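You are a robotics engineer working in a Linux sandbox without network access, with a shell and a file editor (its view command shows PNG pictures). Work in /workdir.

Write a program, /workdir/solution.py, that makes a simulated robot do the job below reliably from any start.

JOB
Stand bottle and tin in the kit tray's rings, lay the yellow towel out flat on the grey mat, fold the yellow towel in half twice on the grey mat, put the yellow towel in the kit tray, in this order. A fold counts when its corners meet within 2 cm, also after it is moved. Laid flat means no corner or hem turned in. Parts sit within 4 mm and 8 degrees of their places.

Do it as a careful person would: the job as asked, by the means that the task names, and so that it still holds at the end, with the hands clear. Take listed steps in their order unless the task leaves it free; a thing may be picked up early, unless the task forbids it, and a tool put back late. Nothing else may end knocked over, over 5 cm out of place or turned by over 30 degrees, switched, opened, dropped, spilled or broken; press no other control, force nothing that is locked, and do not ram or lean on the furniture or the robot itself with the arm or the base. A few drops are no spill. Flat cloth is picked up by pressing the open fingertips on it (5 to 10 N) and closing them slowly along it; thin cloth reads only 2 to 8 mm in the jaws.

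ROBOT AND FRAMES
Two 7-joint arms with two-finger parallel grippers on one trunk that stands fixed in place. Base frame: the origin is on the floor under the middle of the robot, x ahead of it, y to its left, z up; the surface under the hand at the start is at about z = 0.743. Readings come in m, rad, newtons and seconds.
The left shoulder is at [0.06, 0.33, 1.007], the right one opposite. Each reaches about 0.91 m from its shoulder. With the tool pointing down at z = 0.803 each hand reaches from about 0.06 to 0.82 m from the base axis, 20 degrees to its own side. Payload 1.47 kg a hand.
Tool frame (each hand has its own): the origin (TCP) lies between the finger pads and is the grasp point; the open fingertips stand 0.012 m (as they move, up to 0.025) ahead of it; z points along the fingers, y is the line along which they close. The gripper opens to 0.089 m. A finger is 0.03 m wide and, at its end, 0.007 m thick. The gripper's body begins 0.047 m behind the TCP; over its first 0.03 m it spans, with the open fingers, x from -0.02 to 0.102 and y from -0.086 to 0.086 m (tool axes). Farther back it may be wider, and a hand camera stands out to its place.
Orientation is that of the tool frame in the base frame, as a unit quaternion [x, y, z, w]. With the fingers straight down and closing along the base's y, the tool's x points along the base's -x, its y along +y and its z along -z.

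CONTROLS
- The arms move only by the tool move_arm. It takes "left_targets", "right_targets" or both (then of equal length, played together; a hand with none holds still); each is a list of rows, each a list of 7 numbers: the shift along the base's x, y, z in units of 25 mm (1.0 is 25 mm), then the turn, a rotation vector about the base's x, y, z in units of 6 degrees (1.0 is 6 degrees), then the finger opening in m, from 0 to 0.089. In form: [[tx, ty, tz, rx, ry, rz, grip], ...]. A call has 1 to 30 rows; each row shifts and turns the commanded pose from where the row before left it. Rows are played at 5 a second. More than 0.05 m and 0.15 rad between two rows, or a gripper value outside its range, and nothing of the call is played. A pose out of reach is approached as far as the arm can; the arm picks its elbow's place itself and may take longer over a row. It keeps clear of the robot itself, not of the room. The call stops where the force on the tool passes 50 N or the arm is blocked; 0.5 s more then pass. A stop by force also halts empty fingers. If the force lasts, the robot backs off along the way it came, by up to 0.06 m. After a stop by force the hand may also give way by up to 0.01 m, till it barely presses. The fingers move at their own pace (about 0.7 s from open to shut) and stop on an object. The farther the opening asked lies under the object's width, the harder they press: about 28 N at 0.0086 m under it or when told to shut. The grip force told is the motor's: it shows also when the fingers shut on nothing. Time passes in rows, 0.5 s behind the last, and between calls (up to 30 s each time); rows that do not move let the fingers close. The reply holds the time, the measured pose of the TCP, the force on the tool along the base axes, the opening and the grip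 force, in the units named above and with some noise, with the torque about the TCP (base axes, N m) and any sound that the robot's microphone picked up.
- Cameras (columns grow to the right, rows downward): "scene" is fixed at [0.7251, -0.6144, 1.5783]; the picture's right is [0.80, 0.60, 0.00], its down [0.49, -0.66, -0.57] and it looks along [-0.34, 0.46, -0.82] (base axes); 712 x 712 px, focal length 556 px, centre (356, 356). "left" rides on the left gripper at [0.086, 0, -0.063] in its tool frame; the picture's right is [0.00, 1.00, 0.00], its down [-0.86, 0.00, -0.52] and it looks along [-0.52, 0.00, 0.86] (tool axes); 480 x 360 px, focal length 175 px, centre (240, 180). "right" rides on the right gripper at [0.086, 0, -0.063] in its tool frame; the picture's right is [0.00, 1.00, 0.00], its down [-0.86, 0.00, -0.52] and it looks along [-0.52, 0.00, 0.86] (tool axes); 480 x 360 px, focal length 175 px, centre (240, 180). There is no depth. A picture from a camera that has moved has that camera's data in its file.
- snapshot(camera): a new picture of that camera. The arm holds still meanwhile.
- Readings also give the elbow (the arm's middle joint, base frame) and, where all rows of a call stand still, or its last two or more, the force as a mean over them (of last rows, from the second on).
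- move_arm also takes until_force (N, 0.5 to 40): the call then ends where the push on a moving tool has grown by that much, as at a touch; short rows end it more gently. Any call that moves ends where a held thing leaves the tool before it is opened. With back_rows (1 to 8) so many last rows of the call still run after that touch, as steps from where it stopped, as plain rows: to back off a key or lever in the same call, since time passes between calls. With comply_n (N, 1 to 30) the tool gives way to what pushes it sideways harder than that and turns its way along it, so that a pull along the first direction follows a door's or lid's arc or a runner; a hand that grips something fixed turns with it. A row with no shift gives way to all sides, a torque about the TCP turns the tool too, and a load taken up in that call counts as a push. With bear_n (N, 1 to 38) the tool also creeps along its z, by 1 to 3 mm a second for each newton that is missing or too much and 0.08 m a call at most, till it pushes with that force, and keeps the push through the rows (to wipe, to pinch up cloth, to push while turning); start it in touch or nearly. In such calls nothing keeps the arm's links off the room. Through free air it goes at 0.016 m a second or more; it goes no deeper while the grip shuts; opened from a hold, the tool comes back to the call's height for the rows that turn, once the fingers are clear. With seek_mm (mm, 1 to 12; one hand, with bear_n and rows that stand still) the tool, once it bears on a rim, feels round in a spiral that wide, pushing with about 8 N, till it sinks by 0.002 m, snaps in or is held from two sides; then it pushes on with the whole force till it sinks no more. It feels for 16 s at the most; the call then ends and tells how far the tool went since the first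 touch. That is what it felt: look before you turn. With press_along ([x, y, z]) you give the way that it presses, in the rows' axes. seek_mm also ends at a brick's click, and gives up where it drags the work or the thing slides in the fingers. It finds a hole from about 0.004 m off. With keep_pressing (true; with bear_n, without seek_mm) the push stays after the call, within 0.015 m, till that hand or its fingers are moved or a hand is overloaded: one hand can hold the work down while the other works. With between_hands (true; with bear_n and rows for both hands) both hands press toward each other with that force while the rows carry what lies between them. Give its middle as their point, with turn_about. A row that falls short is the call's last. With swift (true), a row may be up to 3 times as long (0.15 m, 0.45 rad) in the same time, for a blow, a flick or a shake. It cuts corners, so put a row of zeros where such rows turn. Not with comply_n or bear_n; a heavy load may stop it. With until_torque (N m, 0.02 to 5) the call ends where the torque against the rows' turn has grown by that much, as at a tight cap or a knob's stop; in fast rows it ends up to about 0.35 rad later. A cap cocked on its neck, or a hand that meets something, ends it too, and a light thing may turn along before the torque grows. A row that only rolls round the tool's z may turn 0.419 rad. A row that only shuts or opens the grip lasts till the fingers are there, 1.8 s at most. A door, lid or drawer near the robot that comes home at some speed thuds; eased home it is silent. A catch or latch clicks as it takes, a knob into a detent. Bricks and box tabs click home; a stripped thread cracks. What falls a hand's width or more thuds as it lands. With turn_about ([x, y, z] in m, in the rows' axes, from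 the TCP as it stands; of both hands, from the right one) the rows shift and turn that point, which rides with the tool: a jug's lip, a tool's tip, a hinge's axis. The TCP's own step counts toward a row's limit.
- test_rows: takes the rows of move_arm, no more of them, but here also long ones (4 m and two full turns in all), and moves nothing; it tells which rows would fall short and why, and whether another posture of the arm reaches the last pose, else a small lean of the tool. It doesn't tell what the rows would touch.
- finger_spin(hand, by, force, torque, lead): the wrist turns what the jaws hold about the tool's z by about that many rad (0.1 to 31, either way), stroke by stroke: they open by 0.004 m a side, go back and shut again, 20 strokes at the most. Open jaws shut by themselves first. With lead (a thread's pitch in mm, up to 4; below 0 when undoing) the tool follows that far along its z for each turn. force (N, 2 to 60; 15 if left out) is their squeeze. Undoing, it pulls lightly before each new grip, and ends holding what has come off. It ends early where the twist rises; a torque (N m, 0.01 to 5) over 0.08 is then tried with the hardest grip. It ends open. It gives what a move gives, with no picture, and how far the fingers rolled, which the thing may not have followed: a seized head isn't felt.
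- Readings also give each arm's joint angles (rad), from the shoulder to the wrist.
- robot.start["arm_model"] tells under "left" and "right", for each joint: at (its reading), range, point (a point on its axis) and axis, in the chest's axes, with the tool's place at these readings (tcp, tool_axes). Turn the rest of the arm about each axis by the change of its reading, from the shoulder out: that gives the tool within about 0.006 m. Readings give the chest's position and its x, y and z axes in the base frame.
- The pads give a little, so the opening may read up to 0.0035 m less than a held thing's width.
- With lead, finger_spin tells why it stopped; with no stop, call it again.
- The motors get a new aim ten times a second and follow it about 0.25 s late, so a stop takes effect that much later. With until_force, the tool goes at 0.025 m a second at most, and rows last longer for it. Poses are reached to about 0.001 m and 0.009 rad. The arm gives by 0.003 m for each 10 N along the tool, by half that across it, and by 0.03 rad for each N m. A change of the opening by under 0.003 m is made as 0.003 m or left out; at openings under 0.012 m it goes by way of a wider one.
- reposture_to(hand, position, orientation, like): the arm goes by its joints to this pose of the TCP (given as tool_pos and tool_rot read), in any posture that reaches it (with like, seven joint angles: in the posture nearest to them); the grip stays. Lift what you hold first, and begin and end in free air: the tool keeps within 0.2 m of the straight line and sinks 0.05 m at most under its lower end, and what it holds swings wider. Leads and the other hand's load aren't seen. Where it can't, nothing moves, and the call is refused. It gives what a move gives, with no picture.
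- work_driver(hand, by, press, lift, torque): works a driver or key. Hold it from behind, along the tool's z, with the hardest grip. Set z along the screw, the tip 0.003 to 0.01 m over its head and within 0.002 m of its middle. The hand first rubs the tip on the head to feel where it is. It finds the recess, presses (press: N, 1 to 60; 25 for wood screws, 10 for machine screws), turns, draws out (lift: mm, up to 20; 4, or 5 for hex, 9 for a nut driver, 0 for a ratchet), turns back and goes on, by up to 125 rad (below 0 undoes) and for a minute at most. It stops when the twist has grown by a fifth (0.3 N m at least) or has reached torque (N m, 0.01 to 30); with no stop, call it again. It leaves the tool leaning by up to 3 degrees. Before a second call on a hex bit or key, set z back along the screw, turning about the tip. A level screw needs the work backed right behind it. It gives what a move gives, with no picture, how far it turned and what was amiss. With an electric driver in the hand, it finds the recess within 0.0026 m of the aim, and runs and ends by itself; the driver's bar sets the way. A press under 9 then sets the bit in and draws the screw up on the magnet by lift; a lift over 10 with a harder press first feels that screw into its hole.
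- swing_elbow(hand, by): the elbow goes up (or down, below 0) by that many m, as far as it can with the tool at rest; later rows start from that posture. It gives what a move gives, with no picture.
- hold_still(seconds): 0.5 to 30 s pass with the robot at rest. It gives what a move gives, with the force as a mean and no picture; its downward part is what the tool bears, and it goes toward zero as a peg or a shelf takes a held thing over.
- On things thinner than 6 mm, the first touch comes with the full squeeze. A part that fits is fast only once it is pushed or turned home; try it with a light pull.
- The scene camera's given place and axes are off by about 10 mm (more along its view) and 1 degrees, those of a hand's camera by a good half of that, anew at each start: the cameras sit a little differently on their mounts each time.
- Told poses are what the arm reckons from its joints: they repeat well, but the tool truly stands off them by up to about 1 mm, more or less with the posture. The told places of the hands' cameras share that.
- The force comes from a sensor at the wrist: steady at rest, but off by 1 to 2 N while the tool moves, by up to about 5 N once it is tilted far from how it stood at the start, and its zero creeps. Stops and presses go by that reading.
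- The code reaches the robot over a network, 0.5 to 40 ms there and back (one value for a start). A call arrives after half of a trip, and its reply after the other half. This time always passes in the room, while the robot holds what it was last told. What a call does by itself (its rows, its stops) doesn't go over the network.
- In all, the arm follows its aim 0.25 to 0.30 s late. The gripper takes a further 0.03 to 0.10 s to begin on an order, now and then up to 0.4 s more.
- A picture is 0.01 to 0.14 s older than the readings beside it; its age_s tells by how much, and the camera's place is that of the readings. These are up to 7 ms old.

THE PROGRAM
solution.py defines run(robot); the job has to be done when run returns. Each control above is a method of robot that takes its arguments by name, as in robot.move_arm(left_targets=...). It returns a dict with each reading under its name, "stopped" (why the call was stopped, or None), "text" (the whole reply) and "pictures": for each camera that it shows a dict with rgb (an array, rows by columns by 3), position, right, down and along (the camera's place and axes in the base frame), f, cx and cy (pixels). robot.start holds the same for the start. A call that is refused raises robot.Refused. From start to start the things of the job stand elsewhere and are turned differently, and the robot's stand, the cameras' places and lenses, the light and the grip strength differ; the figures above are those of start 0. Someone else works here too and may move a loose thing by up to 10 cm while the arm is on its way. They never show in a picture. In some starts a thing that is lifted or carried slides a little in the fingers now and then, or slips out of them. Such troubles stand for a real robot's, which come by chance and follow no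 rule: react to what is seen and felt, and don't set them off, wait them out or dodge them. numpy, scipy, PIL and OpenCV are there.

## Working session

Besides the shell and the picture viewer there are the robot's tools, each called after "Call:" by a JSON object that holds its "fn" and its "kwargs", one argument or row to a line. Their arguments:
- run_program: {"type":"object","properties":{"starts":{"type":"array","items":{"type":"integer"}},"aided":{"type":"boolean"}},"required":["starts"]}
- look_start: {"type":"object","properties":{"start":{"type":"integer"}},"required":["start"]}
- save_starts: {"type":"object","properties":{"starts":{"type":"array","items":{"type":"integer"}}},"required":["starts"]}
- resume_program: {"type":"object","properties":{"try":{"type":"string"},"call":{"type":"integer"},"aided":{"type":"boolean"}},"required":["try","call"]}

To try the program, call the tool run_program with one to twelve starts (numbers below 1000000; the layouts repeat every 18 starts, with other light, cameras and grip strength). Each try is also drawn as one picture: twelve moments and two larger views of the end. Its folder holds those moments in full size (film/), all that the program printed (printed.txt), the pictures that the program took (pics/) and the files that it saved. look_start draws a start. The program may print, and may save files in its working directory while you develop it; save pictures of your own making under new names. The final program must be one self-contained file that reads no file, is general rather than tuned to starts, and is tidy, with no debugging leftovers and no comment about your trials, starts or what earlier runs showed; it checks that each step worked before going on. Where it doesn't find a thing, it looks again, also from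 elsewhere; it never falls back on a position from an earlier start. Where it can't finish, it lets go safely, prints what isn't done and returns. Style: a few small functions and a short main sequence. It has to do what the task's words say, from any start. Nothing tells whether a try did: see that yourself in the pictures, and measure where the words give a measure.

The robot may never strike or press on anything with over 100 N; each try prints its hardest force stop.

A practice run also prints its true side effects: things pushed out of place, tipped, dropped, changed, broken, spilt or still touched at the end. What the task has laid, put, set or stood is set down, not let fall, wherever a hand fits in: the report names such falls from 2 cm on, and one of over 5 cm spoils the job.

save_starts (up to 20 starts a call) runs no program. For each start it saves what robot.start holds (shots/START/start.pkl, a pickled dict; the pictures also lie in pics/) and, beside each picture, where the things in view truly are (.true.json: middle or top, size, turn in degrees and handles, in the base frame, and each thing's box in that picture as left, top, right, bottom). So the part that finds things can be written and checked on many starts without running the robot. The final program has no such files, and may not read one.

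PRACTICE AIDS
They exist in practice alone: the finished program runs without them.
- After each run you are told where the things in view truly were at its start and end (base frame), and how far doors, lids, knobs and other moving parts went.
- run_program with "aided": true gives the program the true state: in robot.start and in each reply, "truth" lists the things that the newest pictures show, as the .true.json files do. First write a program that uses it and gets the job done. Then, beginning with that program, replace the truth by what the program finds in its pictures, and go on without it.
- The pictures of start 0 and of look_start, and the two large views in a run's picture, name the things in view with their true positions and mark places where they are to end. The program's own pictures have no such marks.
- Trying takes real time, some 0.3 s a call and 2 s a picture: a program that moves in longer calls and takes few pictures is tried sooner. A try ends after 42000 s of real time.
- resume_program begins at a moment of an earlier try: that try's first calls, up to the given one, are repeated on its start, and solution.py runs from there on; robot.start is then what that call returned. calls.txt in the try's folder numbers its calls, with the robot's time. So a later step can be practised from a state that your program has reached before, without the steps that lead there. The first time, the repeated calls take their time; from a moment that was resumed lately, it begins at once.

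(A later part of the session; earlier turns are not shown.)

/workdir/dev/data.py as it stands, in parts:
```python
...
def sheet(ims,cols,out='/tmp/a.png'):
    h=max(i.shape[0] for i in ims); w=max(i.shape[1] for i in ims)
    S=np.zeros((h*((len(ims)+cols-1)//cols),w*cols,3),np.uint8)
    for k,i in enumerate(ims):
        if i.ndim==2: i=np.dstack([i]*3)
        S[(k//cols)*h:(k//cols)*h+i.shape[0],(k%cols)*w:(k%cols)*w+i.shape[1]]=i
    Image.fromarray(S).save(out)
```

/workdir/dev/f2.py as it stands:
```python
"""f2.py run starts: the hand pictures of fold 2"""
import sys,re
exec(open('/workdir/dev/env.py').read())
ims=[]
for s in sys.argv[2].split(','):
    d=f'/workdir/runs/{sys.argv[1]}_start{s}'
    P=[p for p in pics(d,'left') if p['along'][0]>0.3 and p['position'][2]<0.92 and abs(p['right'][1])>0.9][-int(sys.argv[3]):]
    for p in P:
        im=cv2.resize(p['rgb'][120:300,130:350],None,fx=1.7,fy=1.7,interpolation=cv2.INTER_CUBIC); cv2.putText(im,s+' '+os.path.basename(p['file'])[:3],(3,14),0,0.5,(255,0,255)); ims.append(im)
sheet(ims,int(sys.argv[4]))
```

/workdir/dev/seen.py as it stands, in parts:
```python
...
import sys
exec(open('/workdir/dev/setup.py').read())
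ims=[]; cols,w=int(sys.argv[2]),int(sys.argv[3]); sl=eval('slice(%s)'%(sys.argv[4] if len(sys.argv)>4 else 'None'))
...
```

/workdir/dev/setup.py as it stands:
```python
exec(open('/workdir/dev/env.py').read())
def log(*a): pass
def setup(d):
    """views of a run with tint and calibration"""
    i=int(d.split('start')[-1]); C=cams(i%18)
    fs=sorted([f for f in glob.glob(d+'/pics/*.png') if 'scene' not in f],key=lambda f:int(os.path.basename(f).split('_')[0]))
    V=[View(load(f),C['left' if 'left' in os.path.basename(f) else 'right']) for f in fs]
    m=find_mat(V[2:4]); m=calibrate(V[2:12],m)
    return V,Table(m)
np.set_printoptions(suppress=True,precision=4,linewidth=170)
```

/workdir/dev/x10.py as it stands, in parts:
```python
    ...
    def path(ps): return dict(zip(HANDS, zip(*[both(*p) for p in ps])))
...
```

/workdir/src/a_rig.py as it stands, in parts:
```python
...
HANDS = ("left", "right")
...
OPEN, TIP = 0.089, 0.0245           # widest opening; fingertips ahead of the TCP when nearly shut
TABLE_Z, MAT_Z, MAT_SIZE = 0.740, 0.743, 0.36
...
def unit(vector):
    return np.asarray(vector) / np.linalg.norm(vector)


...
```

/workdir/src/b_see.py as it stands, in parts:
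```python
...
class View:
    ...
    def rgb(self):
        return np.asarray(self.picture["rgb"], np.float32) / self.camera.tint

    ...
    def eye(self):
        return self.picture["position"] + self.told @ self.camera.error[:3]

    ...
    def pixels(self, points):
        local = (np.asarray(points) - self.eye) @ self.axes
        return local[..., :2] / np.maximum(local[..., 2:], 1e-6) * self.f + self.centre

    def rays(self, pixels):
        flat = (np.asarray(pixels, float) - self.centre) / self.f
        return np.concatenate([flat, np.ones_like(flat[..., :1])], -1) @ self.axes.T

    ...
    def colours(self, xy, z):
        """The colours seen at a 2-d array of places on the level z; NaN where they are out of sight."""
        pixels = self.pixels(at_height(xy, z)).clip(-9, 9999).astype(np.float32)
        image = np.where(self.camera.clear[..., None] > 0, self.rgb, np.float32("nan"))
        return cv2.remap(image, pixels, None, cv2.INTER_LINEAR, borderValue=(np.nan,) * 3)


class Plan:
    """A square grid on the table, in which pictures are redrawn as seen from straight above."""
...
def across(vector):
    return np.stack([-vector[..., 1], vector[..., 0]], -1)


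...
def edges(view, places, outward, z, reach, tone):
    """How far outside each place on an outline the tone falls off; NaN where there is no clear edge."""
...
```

View /tmp/a.png

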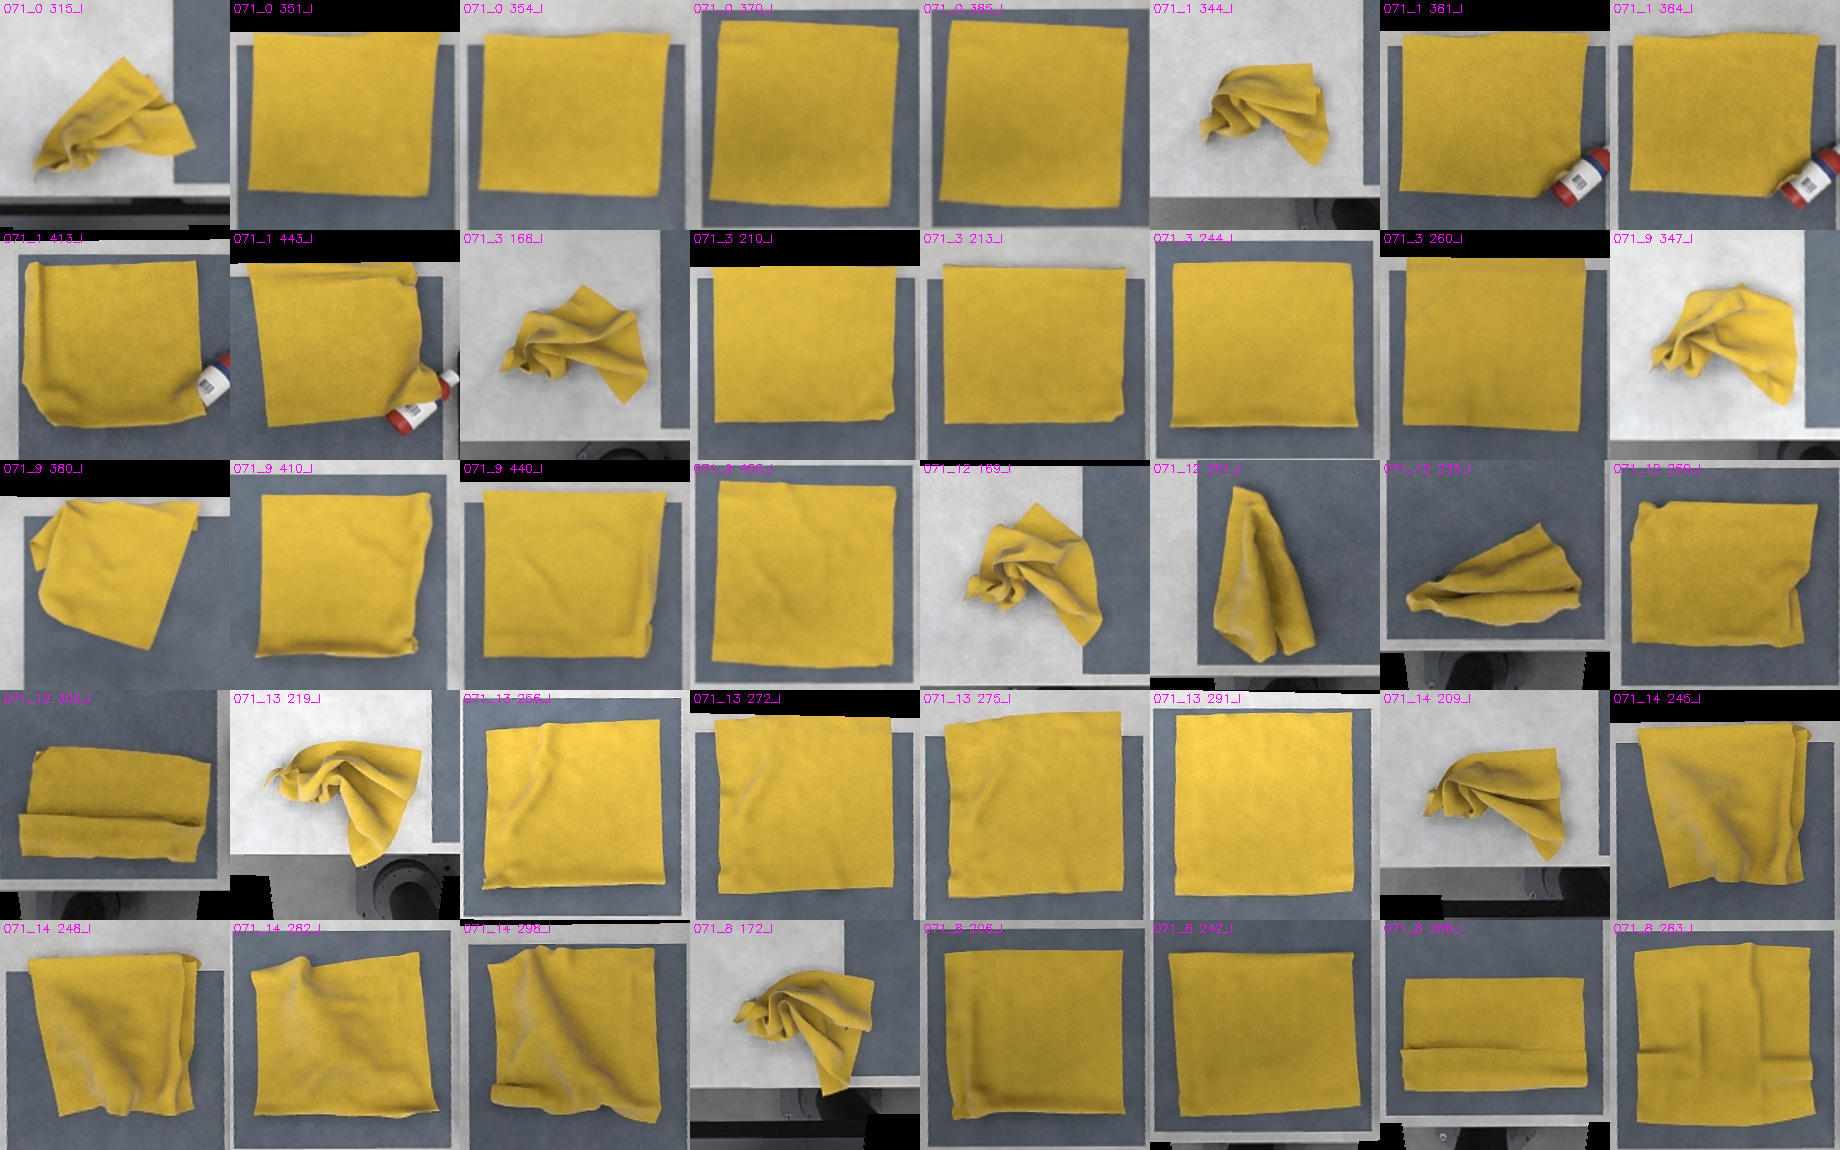

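```bash
cd /workdir && for r in 069_start4 071_start1 071_start6 071_start14 071_start9 071_start0; do echo "== $r"; sed '/===== spread/,$d' runs/$r/log.txt | head -70 | cut -c1-170 | grep -v "^ring\|^tray\|OPT\|slid" | awk '!s[substr($0,1,40)]++' | tr '\n' '|' | cut -c1-2600; echo; done
```

```text
== 069_start4
mat [.5445 -.0444] .0461 [[.498 -.363 .744] -90.0]|located bottle left [.7452 .2066] None [true [.745 .206] .74 0]|  gripped .042 [true [.745 .207] .74 0]|  carried True [true [.466 -.074] .765 0]|  lowered [.0001 -.0003 .0035]|located bottle right [.4652 -.0731] None [true [.466 -.075] .743 0]|located tin left [.6519 .2736] None [true [.652 .274] .74 0]|  gripped .0549 [true [.652 .275] .74 0]|   !! stop 103.4 stopped in row 4 (left hand): the held thing left the tool; the commanded pose is now the measured one|  carried False [true [.653 .271] .74 0]|located tin left [.6537 .2712] None [true [.653 .271] .74 0]|  gripped .0549 [true [.653 .272] .74 0]|  carried True [true [.634 -.013] .764 0]|  lowered [.0003 -.0001 .0031]|located tin right [.6339 -.012] None [true [.635 -.014] .743 0]|  gripped .0549 [true [.635 -.013] .743 0]|  carried True [true [.558 -.306] .789 1]|  carried True [true [.645 -.307] .79 0]|  lowered [-.0005 .0006 .0112]|  rim [-.01 .05 .] [.3 -.1 -.7] [true [.644 -.307] .755 0]|  lowered [.0014 -.0006 .014]|  rim [.04 .02 .01] [.1 -.2 .4] [true [.648 -.307] .757 1]|  lowered [-.0015 .0007 .0131]|  rim [.01 -.01 .02] [-.4 .1 -.2] [true [.646 -.308] .757 1]|   !! stop 165.3 stopped in row 13 (right hand): the held thing left the tool; the commanded pose is now the measured one|  carried False [true [.636 -.118] .743 0]|located tin right [.6358 -.1161] None [true [.636 -.118] .743 0]|  gripped .054 [true [.636 -.117] .743 0]|  carried True [true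 [.636 -.015] .79 0]|  lowered [.001 .0001 -.0001]|located tin right [.6364 -.013] None [true [.636 -.015] .743 0]|  gripped .0536 [true [.637 -.014] .743 0]|   !! stop 209.4 stopped in row 7 (right hand): the held thing left the tool; the commanded pose is now the measured one|  carried False [true [.628 -.049] .743 0]|located tin right [.6281 -.0476] None [true [.628 -.049] .743 0]|  gripped .0536 [true [.628 -.048] .743 0]|  carried True [true [.557 -.306] .79 0]|  carried True [true [.645 -.308] .79 0]|  lowered [-.0004 . -.0002]|located tin right [.6433 -.3056] None [true [.644 -.307] .744 0]|located bottle right [.4652 -.0735] None [true [.466 -.075] .743 0]|  gripped .042 [true [.466 -.075] .743 0]|  carried True [true [.558 -.407] .786 0]|  carried True [true [.465 -.074] .786 0]|  lowered [.0006 .0001 .0037]|located bottle right [.4659 -.0724] None [true [.466 -.074] .743 0]|  gripped .042 [true [.466 -.073] .743 0]|  carried True [true [.559 -.407] .789 1]|  carried True [true [.646 -.406] .78 0]|  lowered [-.0003 .0002 .0366]|  rim [-.02 .08 -.01] [-.4 -.4 -1.] [true [.645 -.407] .772 

== 071_start1
mat [.4448 -.0448] .0466 [[.398 -.363 .744] -90.0]|located bottle left [.5119 .3024] None [true [.513 .303] .74 0]|  gripped .0428 [true [.513 .303] .74 0]|  carried True [true [.368 -.075] .765 0]|  lowered [.0001 -.0004 .0026]|located bottle right [.3669 -.0758] None [true [.367 -.075] .743 0]|located tin left [.7666 .1436] None [true [.767 .144] .74 0]|  gripped .042 [true [.857 .148] .74 0]|located tin left [.8556 .1473] None [true [.857 .148] .74 0]|  gripped .054 [true [.857 .147] .74 0]|  carried True [true [.537 -.016] .766 0]|  lowered [.0006 .0003 .0045]|located tin right [.5363 -.015] None [true [.537 -.015] .743 0]|  gripped .0548 [true [.537 -.015] .743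 0]|  carried True [true [.457 -.309] .79 0]|  carried True [true [.544 -.309] .79 0]|  lowered [-.0014 .0002 .0108]|   !! stop 162.6 stopped in row 2 (right hand): it sank and bears again, or is held from two sides; the commanded pose is now the measured one|  sought time_s: 162.6 left_tool_pos: [0.4499, 0.4995, 1.0493] left_tool_rot: [1.0, 0.001, -0.003, -0.002] left_wrist_force: [0.1, -0.2, 0.0] left_mean force: [0.04, -0.2|located tin right [.5434 -.3085] None [true [.544 -.308] .744 0]|located bottle right [.3665 -.0754] None [true [.367 -.075] .743 0]|  gripped .0428 [true [.367 -.075] .743 0]|  carried True [true [.46 -.407] .788 1]|  carried True [true [.544 -.407] .789 0]|  lowered [-.002 .0001 .0297]|  sought time_s: 214.3 left_tool_pos: [0.4498, 0.4996, 1.0493] left_tool_rot: [1.0, 0.001, -0.003, -0.002] left_wrist_force: [0.1, -0.4, -0.1] left_mean force: [0.22, -0.|located bottle right [.5412 -.4017] None [true [.542 -.402] .744 0]|located bottle right [.5408 -.4019] None [true [.542 -.402] .744 0]|  gripped .0428 [true [.542 -.402] .744 0]|  carried True [true [.367 -.075] .79 0]|  lowered [-.0004 -.0006 -.0007]|located bottle right [.3654 -.0754] None [true [.366 -.075] .743 0]|  gripped .0424 [true [.366 -.075] .743 0]|   !! stop 266.2 stopped in row 8 (right hand): the held thing left the tool; the commanded pose is now the measured one|  carried False [true [.382 -.2] .738 77]|located bottle right [.3827 -.2247] [[.3806 -.2082] [.0313 -.9995]] [true [.382 -.2] .738 77]|located bottle right [.3876 -.2243] [[.3846 -.2077] [.1292 -.9916]] [true [.385 -.2] .738 77]|located bottle right [.3939 -.2234] [[.389 -.2063] [.2342 -.9722]] [true [.389 -.199] .738 77]|located bottle right [.4013 -.2213] [[.3945 -.2049] [.3454 -.9384]] [true [.393 -.198] .738 78]|located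 bottle right [.406 -.2199] [[.3979 -.2039] [.4137 -.9104]] [true [.396 -.197] .738 78]|located bottle right [.4108 -.2183

== 071_start6
mat [.5945 -.1428] .3992 [[.548 -.463 .744] -90.0]|located bottle left [.7706 .0834] None [true [.773 .082] .74 0]|  gripped .0422 [true [.773 .082] .74 0]|   !! stop 65.3 stopped in row 16 (left hand): the held thing left the tool; the commanded pose is now the measured one|  carried False [true [.586 -.107] .735 90]|located bottle right [.5564 -.1046] [[.5743 -.1044] [-.9955 .0945]] [true [.586 -.107] .735 90]|   !! 86.8 right hand : row 10 (row 10: joint 7 at its end (1 is at the shoulder); short by 0.002 m and 0.122 rad)|   !! 88.3 right hand : row 1 (row 1: joint 7 at its end (1 is at the shoulder); short by 0.002 m and 0.14 rad)|  gripped .0422 [true [.586 -.106] .735 90]|  carried True [true [.586 -.105] .782 90]|   !! 114.3 right hand : row 16 (row 16: joint 7 at its end (1 is at the shoulder); short by 0.001 m and 0.087 rad)|   !! 115.8 right hand : row 1 (row 1: joint 7 at its end (1 is at the shoulder); short by 0.001 m and 0.087 rad)|   !! 116.6 right hand : row 1 (row 1: joint 7 at its end (1 is at the shoulder); short by 0.001 m and 0.087 rad)|   !! 117.4 right hand : row 1 (row 1: joint 7 at its end (1 is at the shoulder); short by 0.001 m and 0.087 rad)|   !! 118.2 right hand : row 1 (row 1: joint 7 at its end (1 is at the shoulder); short by 0.001 m and 0.087 rad)|   !! 118.9 right hand : row 1 (row 1: joint 7 at its end (1 is at the shoulder); short by 0.001 m and 0.087 rad)|   !! 119.7 right hand : row 1 (row 1: joint 7 at its end (1 is at the shoulder); short by 0.001 m and 0.087 rad)|   !! 120.5 right hand : row 1 (row 1: joint 7 at its end (1 is at the shoulder); short by 0.001 m and 0.087 rad)|   !! 121.3 right hand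 : row 1 (row 1: joint 7 at its end (1 is at the shoulder); short by 0.001 m and 0.087 rad)|   !! 122.1 right hand : row 1 (row 1: joint 7 at its end (1 is at the shoulder); short by 0.001 m and 0.087 rad)|   !! 122.8 right hand : row 1 (row 1: joint 7 at its end (1 is at the shoulder); short by 0.001 m and 0.087 rad)|   !! 123.6 right hand : row 1 (row 1: joint 7 at its end (1 is at the shoulder); short by 0.001 m and 0.087 rad)|   !! 124.4 right hand : row 1 (row 1: joint 7 at its end (1 is at the shoulder); short by 0.001 m and 0.087 rad)|   !! 125.2 right hand : row 1 (row 1: joint 7 at its end (1 is at the shoulder); short by 0.001 m and 0.087 rad)|   !! 125.9 right hand : row 1 (row 1: joint 7 at its end (1 is at the shoulder); short by 0.001 m and 0.087 rad)|   !! 126.7 right hand : row 1 (row 1: joint 7 at its end (1 is at the shoulder); short by 0.001 m and 0.087 rad)|   !! 127.5 right hand : row 1 (row 1: joint

== 071_start14
mat [.445 -.0954] .1342 [[.398 -.413 .744] -90.0]|located bottle left [.5311 .3247] None [true [.532 .326] .74 0]|  gripped .0424 [true [.532 .325] .74 0]|   !! stop 78.2 stopped in row 5 (left hand): the held thing left the tool; the commanded pose is now the measured one|  carried False [true [.553 .242] .735 90]|located bottle left [.5561 .2122] [[.5542 .2301] [.2394 -.9709]] [true [.553 .242] .735 90]|  gripped .0419 [true [.55 .241] .736 90]|  carried True [true [.551 .241] .782 90]|   !! stop 97.6 stopped in row 9 (left hand): the held thing left the tool; the commanded pose is now the measured one|  tipped 0 [true [.571 .207] .739 90]|located bottle left [.6033 .1958] [[.5915 .2129] [.7012 -.713]] [true [.585 .221] .731 90]|  gripped .0424 [true [.584 .221] .731 90]|  carried True [true [.584 .221] .777 90]|  tipped 0 [true [.477 -.076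] .777 90]|  lowered [.0001 -.0001 .0035]|located bottle right [.4968 -.0595] [[.4856 -.0688] [.8585 .5128]] [true [.476 -.074] .735 90]|   !! 155.5 right hand : row 30 (row 30: joint 7 at its end (1 is at the shoulder); short by 0.002 m and 0.105 rad)|   !! 157.1 right hand : row 1 (row 1: joint 7 at its end (1 is at the shoulder); short by 0.001 m and 0.105 rad)|located bottle right [.4966 -.0594] [[.4854 -.0687] [.8582 .5133]] [true [.476 -.074] .735 90]|   !! 178.8 right hand : row 1 (row 1: joint 7 at its end (1 is at the shoulder); short by 0.004 m and 0.157 rad)|located bottle right [.4967 -.0594] [[.4855 -.0686] [.8578 .514]] [true [.476 -.074] .735 90]|   !! 198.3 right hand : row 30 (row 30: joint 7 at its end (1 is at the shoulder); short by 0.002 m and 0.087 rad)|   !! 199.1 right hand : row 1 (row 1: joint 7 at its end (1 is at the shoulder); short by 0.001 m and 0.105 rad)|located bottle right [.4968 -.0592] [[.4854 -.0686] [.8584 .513]] [true [.476 -.074] .735 90]|   !! 220.6 right hand : row 1 (row 1: joint 7 at its end (1 is at the shoulder); short by 0.004 m and 0.157 rad)|located bottle right [.4965 -.0594] [[.4853 -.0689] [.8586 .5127]] [true [.476 -.074] .735 90]|   !! 242.4 right hand : row 1 (row 1: joint 7 at its end (1 is at the shoulder); short by 0.003 m and 0.105 rad)|TROUBLE ~~~~~~~~~^^^^^^^^^^^^|  File "solution.py", line 647, in stand_in_rings|    places = {BOTTLE: fetch(rig, table, BOTTLE, start, spots[BOTTLE]), TIN: start}|                      ~~~~~^^^^^^^^^^^^^^^^^^^^^^^^^^^^^^^^^^^^^^^^^^|  File "solution.py", line 602, in fetch|    raise Trouble(f"the {thing.name} could not be brought to the mat")|<run_path>.Trouble: the bottle could not be brought to the mat||

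== 071_start9
mat [.4947 .0561] .0408 [[.448 -.263 .744] -90.0]|located bottle left [.601 .3872] None [true [.6 .387] .74 0]|  gripped .0423 [true [.6 .387] .74 0]|  carried True [true [.415 .026] .764 0]|  lowered [.0011 -.0004 .0036]|located bottle right [.4132 .0261] None [true [.415 .025] .743 0]|located tin left [.6558 .3016] None [true [.655 .302] .74 0]|  gripped .0549 [true [.655 .301] .74 0]|  carried True [true [.584 .085] .765 0]|  lowered [. -.0001 .0029]|located tin right [.5831 .0866] None [true [.584 .086] .743 0]|  gripped .0549 [true [.584 .086] .743 0]|   !! stop 129.9 stopped in row 9 (right hand): the held thing left the tool; the commanded pose is now the measured one|  carried False [true [.556 -.017] .743 0]|located tin right [.5547 -.016] None [true [.556 -.017] .743 0]|  gripped .0535 [true [.556 -.016] .743 0]|  carried True [true [.585 .085] .791 1]|  lowered [-.0002 .0003 -.0006]|located tin right [.5843 .087] None [true [.586 .086] .743 0]|  gripped .0417 [true [.527 .073] .743 0]|located tin right [.5257 .0745] None [true [.527 .073] .743 0]|  gripped .054 [true [.527 .074] .743 0]|  carried True [true [.586 .086] .789 0]|  lowered [.0002 .0006 -.0004]|located tin right [.5844 .0871] None [true [.586 .086] .743 0]|  gripped .054 [true [.586 .086] .743 0]|  carried True [true [.507 -.208] .784 0]|  carried True [true [.586 .086] .784 0]|  lowered [.0006 -.0002 .0062]|located tin right [.5844 .0876] None [true [.586 .086] .743 0]|  gripped .0535 [true [.586 .087] .743 0]|   !! stop 247.2 stopped in row 15 (right hand): the held thing left the tool; the commanded pose is now the measured one|  carried False [true [.515 -.162] .758 25]|located tin right [.466 -.1866] None [true [.468 -.188] .733 89]|  gripped .0431 [true [.468 -.186] .732 89]|  gripped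 .054 [true [.466 -.186] .732 89]|   !! stop 280.9 stopped in row 9 (right hand): the held thing left the tool; the commanded pose is now the measured one|  carried False [true [.5 -.083] .743 0]|located tin right [.4984 -.0823] None [true [.5 -.083] .743 0]|  gripped .0535 [true [.5 -.083] .743 0]|   !! stop 300.6 stopped in row 14 (right hand): the held thing left the tool; the commanded pose is now the measured one|  carried False [true [.598 -.042] .743 0]|located tin right [.5964 -.0408] None [true [.598 -.042] .743 0]|  gripped .0535 [true [.598 -.042] .743 0]|  carried True [true [.587 .086] .791 0]|  lowered [. .0006 -.0004]|located tin right [.5852 .0875] None [true [.587 .087] .743 0]|  gripped .0535 [true [.587 .087] .743 0]|  carried True [true [.508 -.207] .79 0]|  carried True [tru

== 071_start0
mat [.3956 -.095] .106 [[.348 -.413 .744] -90.0]|located bottle left [.6797 .1128] None [true [.681 .111] .74 0]|  gripped .0428 [true [.681 .112] .74 0]|  carried True [true [.317 -.125] .765 0]|  lowered [.0002 -.0002 .0031]|located bottle right [.3162 -.1256] None [true [.317 -.126] .743 0]|located tin left [.5847 .2351] None [true [.585 .234] .74 0]|  gripped .042 [true [.525 .233] .74 0]|located tin left [.5257 .2334] None [true [.525 .233] .74 0]|  gripped .0541 [true [.525 .233] .74 0]|  carried True [true [.486 -.065] .765 1]|  lowered [.0004 -.0005 .0026]|located tin right [.4846 -.0657] None [true [.485 -.066] .743 0]|  gripped .0541 [true [.485 -.066] .743 0]|  carried True [true [.411 -.357] .785 0]|  carried True [true [.486 -.065] .785 0]|  lowered [.0011 -.0005 .0046]|located tin right [.4864 -.0661] None [true [.487 -.067] .743 0]|  gripped .0536 [true [.487 -.067] .743 0]|   !! stop 169.1 stopped in row 6 (right hand): the held thing left the tool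; the commanded pose is now the measured one|  carried False [true [.478 -.101] .743 0]|located tin right [.4779 -.1007] None [true [.478 -.101] .743 0]|  gripped .0536 [true [.478 -.101] .743 0]|   !! stop 189.2 stopped in row 4 (right hand): the held thing left the tool; the commanded pose is now the measured one|  carried False [true [.48 -.101] .743 0]|located tin right [.4799 -.1002] None [true [.48 -.101] .743 0]|  gripped .0536 [true [.48 -.1] .743 0]|  carried True [true [.487 -.065] .79 0]|  lowered [.0004 -.0001 -.0004]|located tin right [.4863 -.0654] None [true [.487 -.065] .743 0]|  gripped .0536 [true [.487 -.066] .743 0]|  carried True [true [.41 -.357] .791 0]|  carried True [true [.495 -.358] .787 1]|  lowered [-.0003 . .0017]|located tin right [.4932 -.3572] None [true [.494 -.358] .744 0]|located bottle right [.3165 -.1256] None [true [.317 -.126] .743 0]|  gripped .0428 [true [.317 -.125] .743 0]|  carried True [true [.411 -.457] .788 1]|  carried True [true [.495 -.457] .79 1]|  lowered [.0003 .0001 .0289]|  sought time_s: 277.1 left_tool_pos: [0.4487, 0.5009, 1.0503] left_tool_rot: [1.0, 0.001, 0.0, 0.0] left_wrist_force: [-0.1, 0.3, 0.5] left_mean force: [0.16, 0.18, 0.39|located bottle right [.4838 -.4534] None [true [.485 -.455] .744 0]|located bottle right [.4843 -.454] None [true [.485 -.455] .744 0]|  gripped .0428 [true [.485 -.455] .744 0]|  carried True [true [.317 -.126] .79 0]|  lowered [.0008 .0001 -.0007]|located bottle right [.318 -.1261] None [true [.319 -.125] .743 0]|  gripped .0428 [true [.319 -.127] .743 1]|  carried True [true [.403 -.455] .789 1]|  carr
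```

```bash
cd /workdir && python3 dev/f2.py 071 0,3,9,8,4 3 3; cat dev/env.py; cat dev/data.py; cat dev/base.py | head -60
```

```text
import sys,glob,pickle,os; sys.path.insert(0,'/workdir/dev')
from data import *
exec("".join(open(f).read() for f in sorted(glob.glob('/workdir/src/[a-y]_*.py'))))
def cams(i):
    s=pickle.load(open(f'/workdir/shots/{i}/start.pkl','rb'))
    return {h:Camera({**s['pictures'][h],'position':np.array(s['pictures'][h]['position'])},np.array(s[h+'_tool_pos']),Rotation.from_quat(s[h+'_tool_rot'])) for h in HANDS}
def views(i,cal=True):
    C=cams(i); S=survey_pics(i); V={h:[View(p,C[h]) for p in S[h]] for h in HANDS}
    m=find_mat([V[h][1] for h in HANDS])
    if cal: m=calibrate([v for h in HANDS for v in V[h][1:5]],m)
    return V,m
import json,glob,os,numpy as np
from PIL import Image
def load(f):
    p=json.load(open(f[:-4]+'.json')); p['rgb']=np.array(Image.open(f).convert('RGB')); p['file']=f
    for k in ('position','right','down','along'): p[k]=np.array(p[k])
    return p
def pics(d,hand): return [load(f) for f in sorted(glob.glob(f'{d}/pics/*_{hand}.png'))]
def survey_pics(i):
    d=f'/workdir/runs/025_start{i}' if os.path.exists(f'/workdir/runs/025_start{i}') else f'/workdir/runs/024_start{i}'
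    return {h:pics(d,h) for h in ('left','right')}
def true(i):
    T={}
    for f in glob.glob(f'/workdir/shots/{i}/pics/*.true.json'):
        for t in json.load(open(f))['things']: T[t['name']+('T' if 'top' in t else '')]=t
    return T
def sheet(ims,cols,out='/tmp/a.png'):
    h=max(i.shape[0] for i in ims); w=max(i.shape[1] for i in ims)
    S=np.zeros((h*((len(ims)+cols-1)//cols),w*cols,3),np.uint8)
    for k,i in enumerate(ims):
        if i.ndim==2: i=np.dstack([i]*3)
        S[(k//cols)*h:(k//cols)*h+i.shape[0],(k%cols)*w:(k%cols)*w+i.shape[1]]=i
    Image.fromarray(S).save(out)
import time
import numpy as np
import cv2
from scipy.spatial.transform import Rotation as Rot

DOWN = Rot.from_quat([0, 1, 0, 0])
HANDS = ("left", "right")


def tool(yaw=0.0, pitch=0.0, roll=0.0):
    """fingers down; pitch>0 leans the fingertips away from the camera side; yaw about base z (deg)"""
    return Rot.from_euler("z", yaw, degrees=True) * Rot.from_euler("y", -pitch, degrees=True) * Rot.from_euler("x", roll, degrees=True) * DOWN


class Bot:
    def __init__(self, robot):
        self.r = robot
        self.s = robot.start
        self.truth = robot.start.get("truth")
        self.grip = {h: min(0.089, self.s[h + "_finger_gap"] if self.s[h + "_finger_gap"] > 0.012 else 0.0) for h in HANDS}

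    def pos(self, h):
        return np.array(self.s[h + "_tool_pos"], float)

    def rot(self, h):
        return Rot.from_quat(self.s[h + "_tool_rot"])

    def call(self, name, **kw):
        self.s = getattr(self.r, name)(**kw)
        if self.s.get("stopped"):
            if "as much as was asked;" not in self.s["stopped"]: print("  stopped:", self.s["stopped"][:150])
        return self.s

    def snap(self, cam):
        out = self.r.snapshot(camera=cam)
        self.truth = out.get("truth", getattr(self, "truth", None))
        return out["pictures"][cam]

    def path(self, ways, step=0.04, turn=0.12, **kw):
        """ways: {hand: [(pos, rot, grip), ...]} equal length"""
        cur = {h: (self.pos(h), self.rot(h), self.grip[h]) for h in ways}
        rows = {h: [] for h in ways}
        for i in range(len(next(iter(ways.values())))):
            n = 1
            tg = {}
            for h in ways:
                p, r, g = ways[h][i]
                p = cur[h][0] if p is None else np.array(p, float)
                r = cur[h][1] if r is None else r
                g = cur[h][2] if g is None else g
                tg[h] = (p, r, g)
                n = max(n, int(np.ceil(np.linalg.norm(p - cur[h][0]) / step)), int(np.ceil((r * cur[h][1].inv()).magnitude() / turn)))
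            for h in ways:
                p, r, g = tg[h]
                d = (p - cur[h][0]) / n / 0.025
                w = np.degrees((r * cur[h][1].inv()).as_rotvec()) / n / 6
                rows[h] += [[*map(float, d), *map(float, w), float(g)] for _ in range(n)]
                cur[h] = tg[h]
        for h in ways:
            self.grip[h] = cur[h][2]
```

View /tmp/a.png

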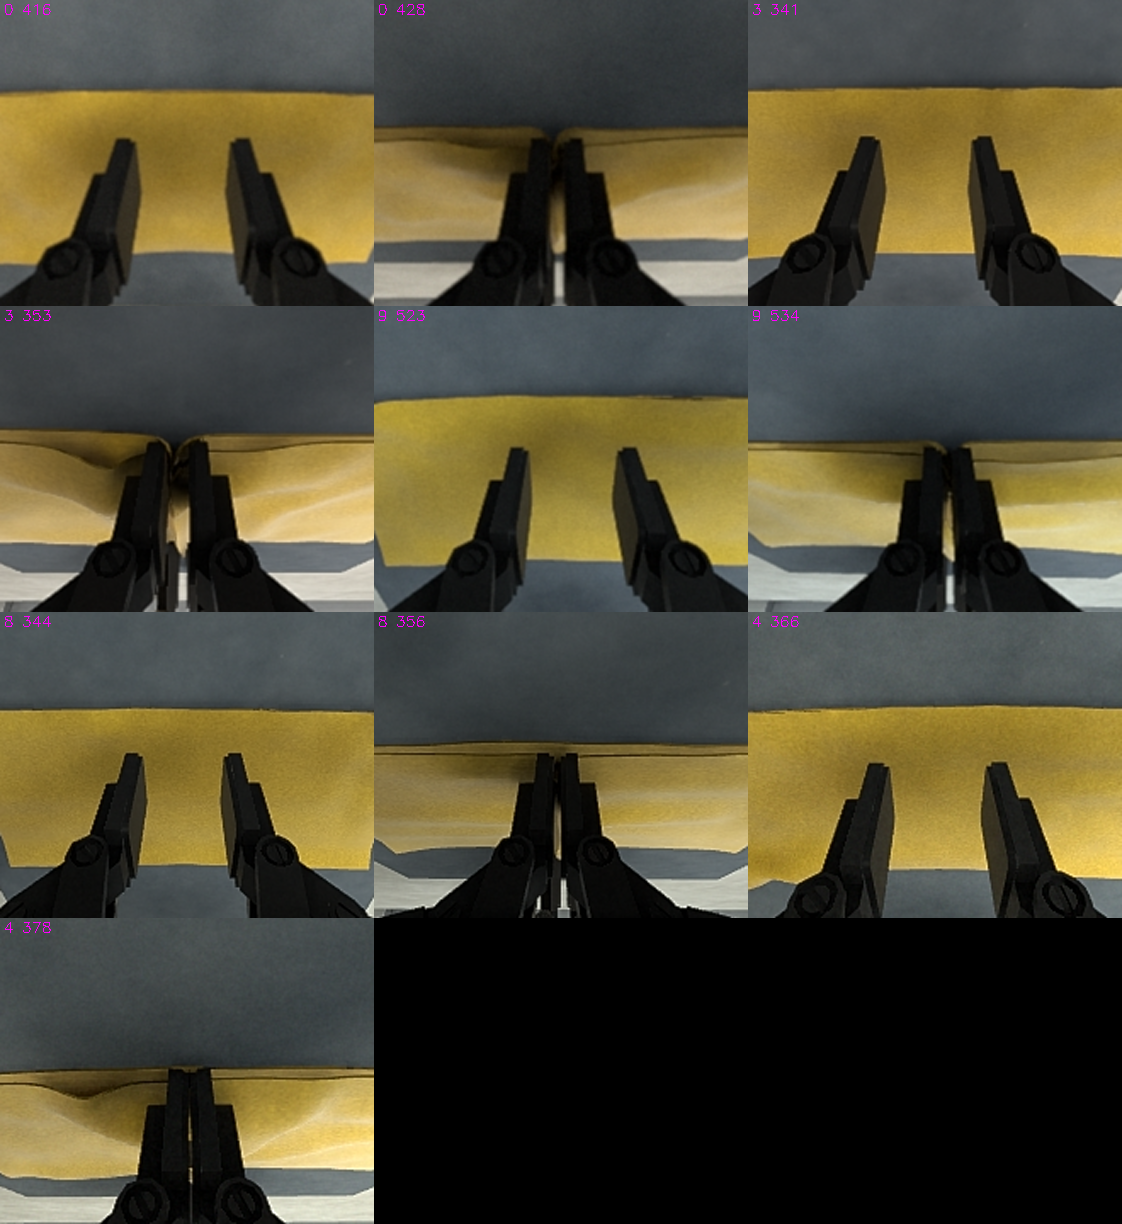

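```bash
cd /workdir && cat > /tmp/m.py <<'EOF'
exec(open('/workdir/dev/setup.py').read())
ims=[]
for s in (0,3,9,8,4):
    d=f'/workdir/runs/071_start{s}'; V,T=setup(d)
    P=[v for v in V[12:] if 'left' in v.picture['file'] and v.picture['along'][0]>0.1 and v.picture['position'][2]<0.92 and abs(v.picture['right'][1])>0.9][-2:]
    for v in P:
        A=v.told; Rt=Rotation.from_matrix(A@np.linalg.inv(np.array([[0,1,0],[-.857,0,-.515],[-.515,0,.857]]).T))
        tcp=v.picture['position']-Rt.apply(v.camera.mount); corner=tcp+Rt.apply([.015,0,TIP])
        way=unit(-Rt.apply([1,0,0])[:2])
        if v is P[0]: c0=corner[:2]+0.02*way
        out=[]
        for lat in (-.06,-.03,0,.03,.06):
            pl=c0+lat*across(way)+np.linspace(-.004,.004,3)[:,None]*across(way)
            o=edges(v,pl,-way[None],MAT_Z+.002,.012,yellowness); out.append(np.nanmedian(-o)*1000)
        print(s,os.path.basename(v.picture['file']),'corner',((corner[:2]-c0)@way*1000).round(1),'z',corner[2].round(4),'hem',np.round(out,1), v.camera.error.round(4))
    v=P[1]; pl=Plan(c0,0.1,0.00025); im=np.nan_to_num(v.colours(pl.xy,MAT_Z+.002))[::-1,::-1].clip(0,255).astype(np.uint8).copy()
    q=((corner[:2]-pl.origin)/pl.cell); cv2.line(im,(0,int(400-q[0])),(60,int(400-q[0])),(255,0,255)); cv2.line(im,(340,int(400-q[0])),(400,int(400-q[0])),(255,0,255)); ims.append(im[100:300])
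sheet(ims,3)
EOF
python3 /tmp/m.py 2>&1 | grep -v Warn; grep -n "bear\|until" runs/071_start8/calls.txt | tail -22 | cut -c1-220
```

```text
  o=edges(v,pl,-way[None],MAT_Z+.002,.012,yellowness); out.append(np.nanmedian(-o)*1000)
0 416_left.png corner -20.0 z 0.7998 hem [-8.3 -8.3 -8.3 -8.  -7.2] [0.0018 0.0042 0.0016 0.0006 0.0027 0.0005]
0 428_left.png corner -4.2 z 0.7449 hem [ nan -9.9 -5.4 -8.5  nan] [0.0018 0.0042 0.0016 0.0006 0.0027 0.0005]
3 341_left.png corner -20.0 z 0.7998 hem [-8.5 -8.8 -9.  -8.7 -9. ] [ 0.0038  0.0032  0.0002 -0.0098 -0.0031  0.0001]
3 353_left.png corner -5.0 z 0.7445 hem [  nan -11.8  -4.9  -9.4   nan] [ 0.0038  0.0032  0.0002 -0.0098 -0.0031  0.0001]
9 523_left.png corner -20.0 z 0.8008 hem [-11.4 -12.4 -11.9 -11.7 -10.8] [-0.0045  0.0011 -0.0053  0.0014 -0.0048 -0.    ]
9 534_left.png corner -7.7 z 0.7439 hem [  nan -13.1 -10.5 -14.    nan] [-0.0045  0.0011 -0.0053  0.0014 -0.0048 -0.    ]
8 344_left.png corner -20.0 z 0.8009 hem [-5.3 -6.2 -5.9 -5.9 -4.9] [ 0.0025  0.0028 -0.0152  0.0049  0.0046 -0.0029]
8 356_left.png corner -2.9 z 0.7451 hem [ nan -6.  -6.1 -5.3  nan] [ 0.0025  0.0028 -0.0152  0.0049  0.0046 -0.0029]
4 366_left.png corner -20.0 z 0.8005 hem [ -9.8 -10.3 -10.9 -11.7 -10.9] [ 0.0007 -0.0001  0.0055  0.0038 -0.0034  0.0015]
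4 378_left.png corner -9.9 z 0.7442 hem [  nan -10.6 -12.5 -11.5   nan] [ 0.0007 -0.0001  0.0055  0.0038 -0.0034  0.0015]
```

View /tmp/a.png

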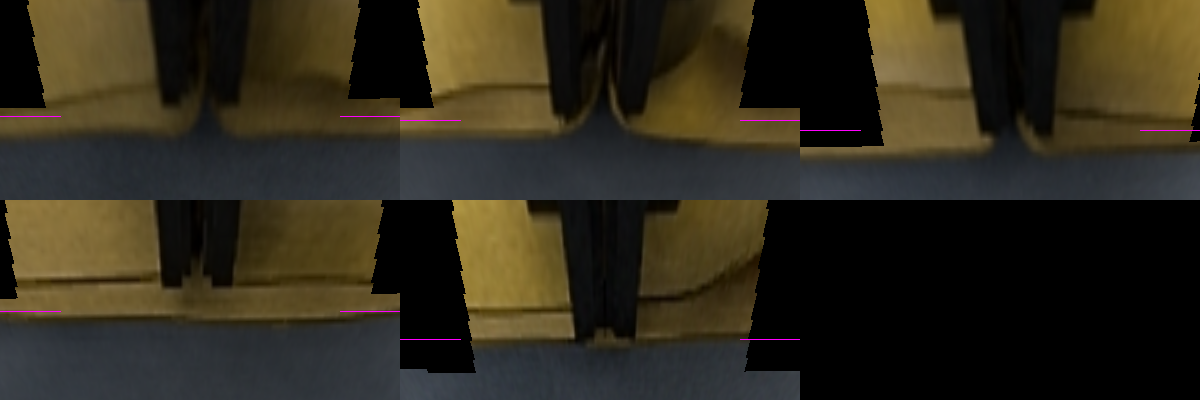

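```bash
cd /workdir && cat > /tmp/m.py <<'EOF'
exec(open('/workdir/dev/setup.py').read())
ims=[]
M=np.array([[0,1,0],[-.857,0,-.515],[-.515,0,.857]]).T
for s in (0,3,9,8,4,1,2,7,12,13,14):
    d=f'/workdir/runs/071_start{s}'; V,T=setup(d)
    for h in HANDS:
        v=[v for v in V[2:4] if h in v.picture['file']][0]
        Rt=Rotation.from_matrix(v.told@np.linalg.inv(M)); tcp=v.picture['position']-Rt.apply(v.camera.mount)
        px=v.pixels(tcp+Rt.apply([[.015,.0445,.012],[.015,-.0445,.012]]))
        # the fingers are what stays dark in all views
        st=np.max([w.rgb.mean(-1) for w in V[:12] if h in w.picture['file']],0)
        out=[]
        for (u,r),sg in zip(px,(1,-1)):
            u0,r0=int(u)-15,int(r)-15; crop=st[r0:r0+30,u0:u0+30]
            big=cv2.resize(crop,None,fx=5,fy=5,interpolation=cv2.INTER_CUBIC).clip(0,255).astype(np.uint8); big=np.dstack([big]*3)
            cv2.circle(big,(int((u-u0+.5)*5),int((r-r0+.5)*5)),2,(255,0,0),-1); cv2.putText(big,f'{s}{h[0]}',(2,12),0,.4,(255,0,255)); ims.append(big)
        print(s,h,v.f,(v.camera.error*1000).round(1),px.round(1).ravel())
sheet(ims,12)
EOF
python3 /tmp/m.py 2>&1 | grep -v Warn
```

```text
0 left 174.7 [1.8 4.2 1.6 0.6 2.7 0.5] [313.8 212.  157.3 212.2]
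0 right 174.7 [ 6.4  1.3 12.8  7.3 -2.   9. ] [313.7 221.6 136.6 223.1]
3 left 174.7 [ 3.8  3.2  0.2 -9.8 -3.1  0.1] [310.5 211.2 156.9 211.1]
3 right 174.7 [-8.2 -1.8  2.   3.2 -3.7 -4.4] [331.9 222.6 174.5 221.8]
9 left 174.7 [-4.5  1.1 -5.3  1.4 -4.8 -0. ] [321.8 215.2 175.5 215. ]
9 right 174.7 [ 1.8 -0.4 -4.9  6.3 -2.6 11.7] [310.2 218.7 163.6 220.3]
8 left 174.7 [  2.5   2.8 -15.2   4.9   4.6  -2.9] [302.8 210.  166.  209.7]
8 right 174.7 [ 3.1  4.9 -2.2 -0.3  3.1  1.5] [310.3 209.3 159.6 209.6]
4 left 174.7 [ 0.7 -0.1  5.5  3.8 -3.4  1.5] [320.1 221.9 157.4 222. ]
4 right 174.7 [-1.5  3.6  5.3 -1.8 -1.8  8.3] [322.4 212.6 160.4 213.9]
1 left 174.7 [-2.4  8.9 -2.5 -1.6 -0.4 -7.4] [318.2 203.4 167.5 202.3]
1 right 174.7 [ -1.8  -0.6  -3.2  -7.4   1.1 -10.8] [317.4 217.2 168.7 215.7]
2 left 174.7 [ 5.4 -5.6 -1.   6.   0.1 13.5] [307.5 228.3 155.  230.3]
2 right 174.7 [ 0.5 -5.6 -7.8 -0.6  0.6  0.8] [308.1 224.4 165.1 224.6]
7 left 174.7 [ 6.1 -1.3 -3.2 -6.  -6.6  9. ] [305.6 217.4 156.  218.5]
7 right 174.7 [-0.3  1.8 -0.4  1.2 -3.8  2.8] [319.4 213.9 165.6 214.2]
12 left 174.7 [  0.2   7.3 -10.2   5.3  -0.9  -6.1] [309.  206.1 169.  205.2]
12 right 174.7 [ 1.   0.2 -4.4  4.2  5.8  4.2] [309.7 215.8 161.4 216.6]
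13 left 174.7 [  0.9  -2.3   2.5  -0.9 -15.5   7.5] [321.  222.5 163.1 223.1]
13 right 174.7 [ 1.2 -5.9  2.8 11.5 -1.4 -3.8] [317.  233.3 158.3 232.6]
14 left 174.7 [ 7.7  2.9 -8.   2.9  7.7 -1.4] [296.9 210.7 153.6 210.7]
14 right 174.7 [-3.3 12.7 -5.2 -3.8 -6.  -0. ] [320.7 203.8 174.4 203.7]
```

View /tmp/a.png

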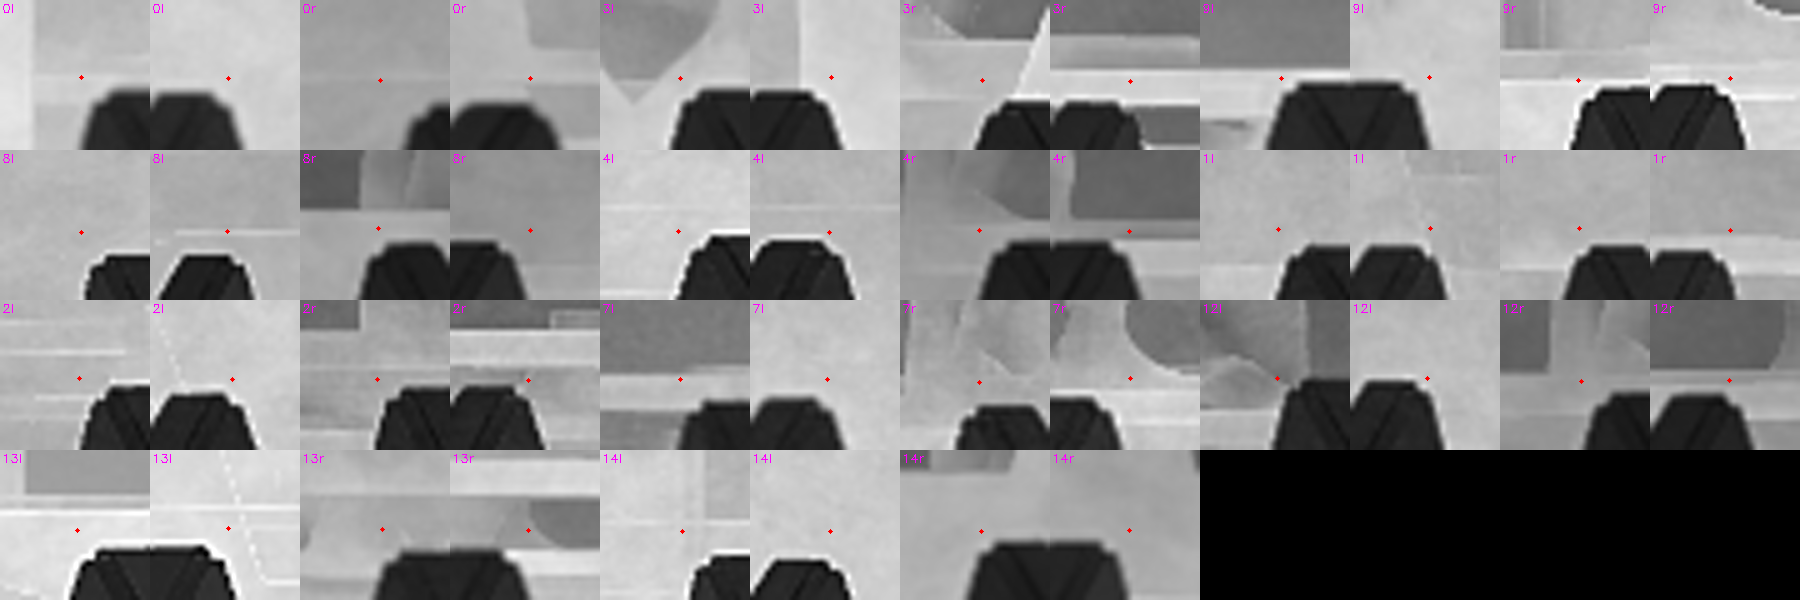

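```bash
cd /workdir && cat > /tmp/m.py <<'EOF'
exec(open('/workdir/dev/setup.py').read())
M=np.array([[0,1,0],[-.857,0,-.515],[-.515,0,.857]]).T
def finger_ends(views):
    light = np.max([view.rgb.mean(-1) for view in views], 0)
    ends = []
    for left in (120, 280):
        window = light[190:250, left:left + 80]
        low = np.percentile(window[-10:], 10)
        parts = ndimage.label(ndimage.binary_opening(window < 0.5*(low+np.median(window[:10]))))[0]
        rows, columns = np.nonzero(parts == np.bincount(parts[-1])[1:].argmax() + 1)
        top = np.sort(rows)[3]
        ends.append([left + columns[rows < top + 5].mean(), 190 + top - 0.5])
    return np.array(ends)
out=[]; ims=[]
for d in sorted(glob.glob('/workdir/runs/071_*')+glob.glob('/workdir/runs/069_*')):
    V,T=setup(d)
    for h in HANDS:
        W=[v for v in V[2:12] if h in v.picture['file']]; v=W[0]
        Rt=Rotation.from_matrix(v.told@np.linalg.inv(M)); tcp=v.picture['position']-Rt.apply(v.camera.mount)
        e=finger_ends(W); rays=Rt.inv().apply(v.rays(e)); eye=Rt.inv().apply(v.eye-tcp)
        p=eye+rays*(0.012-eye[2])/rays[:,2:]
        out.append([p[0,0],p[1,0],p[0,1],p[1,1]])
        im=np.max([w.rgb for w in W],0).clip(0,255).astype(np.uint8)[190:250,120:360].copy()
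        for u,r in e: im[int(round(r-190)),int(round(u-120))]=(255,0,0)
        ims.append(im)
out=np.array(out)*1000; print(out.mean(0),out.std(0),np.median(out,0)); print((out[:,0]-out[:,1]).std(),(out[:,3]-out[:,2]).std(), np.abs(out-out.mean(0)).max(0))
sheet(ims,6)
EOF
python3 /tmp/m.py 2>&1 | grep -v Warn
```

```text
[ 12.5075  12.6166 -49.9715  50.8465] [1.3296 1.1887 1.0663 1.0591] [ 12.4712  12.7126 -49.882   51.0412]
0.6786388735972878 0.8122840408324045 [2.9912 2.9462 2.6414 2.974 ]
```

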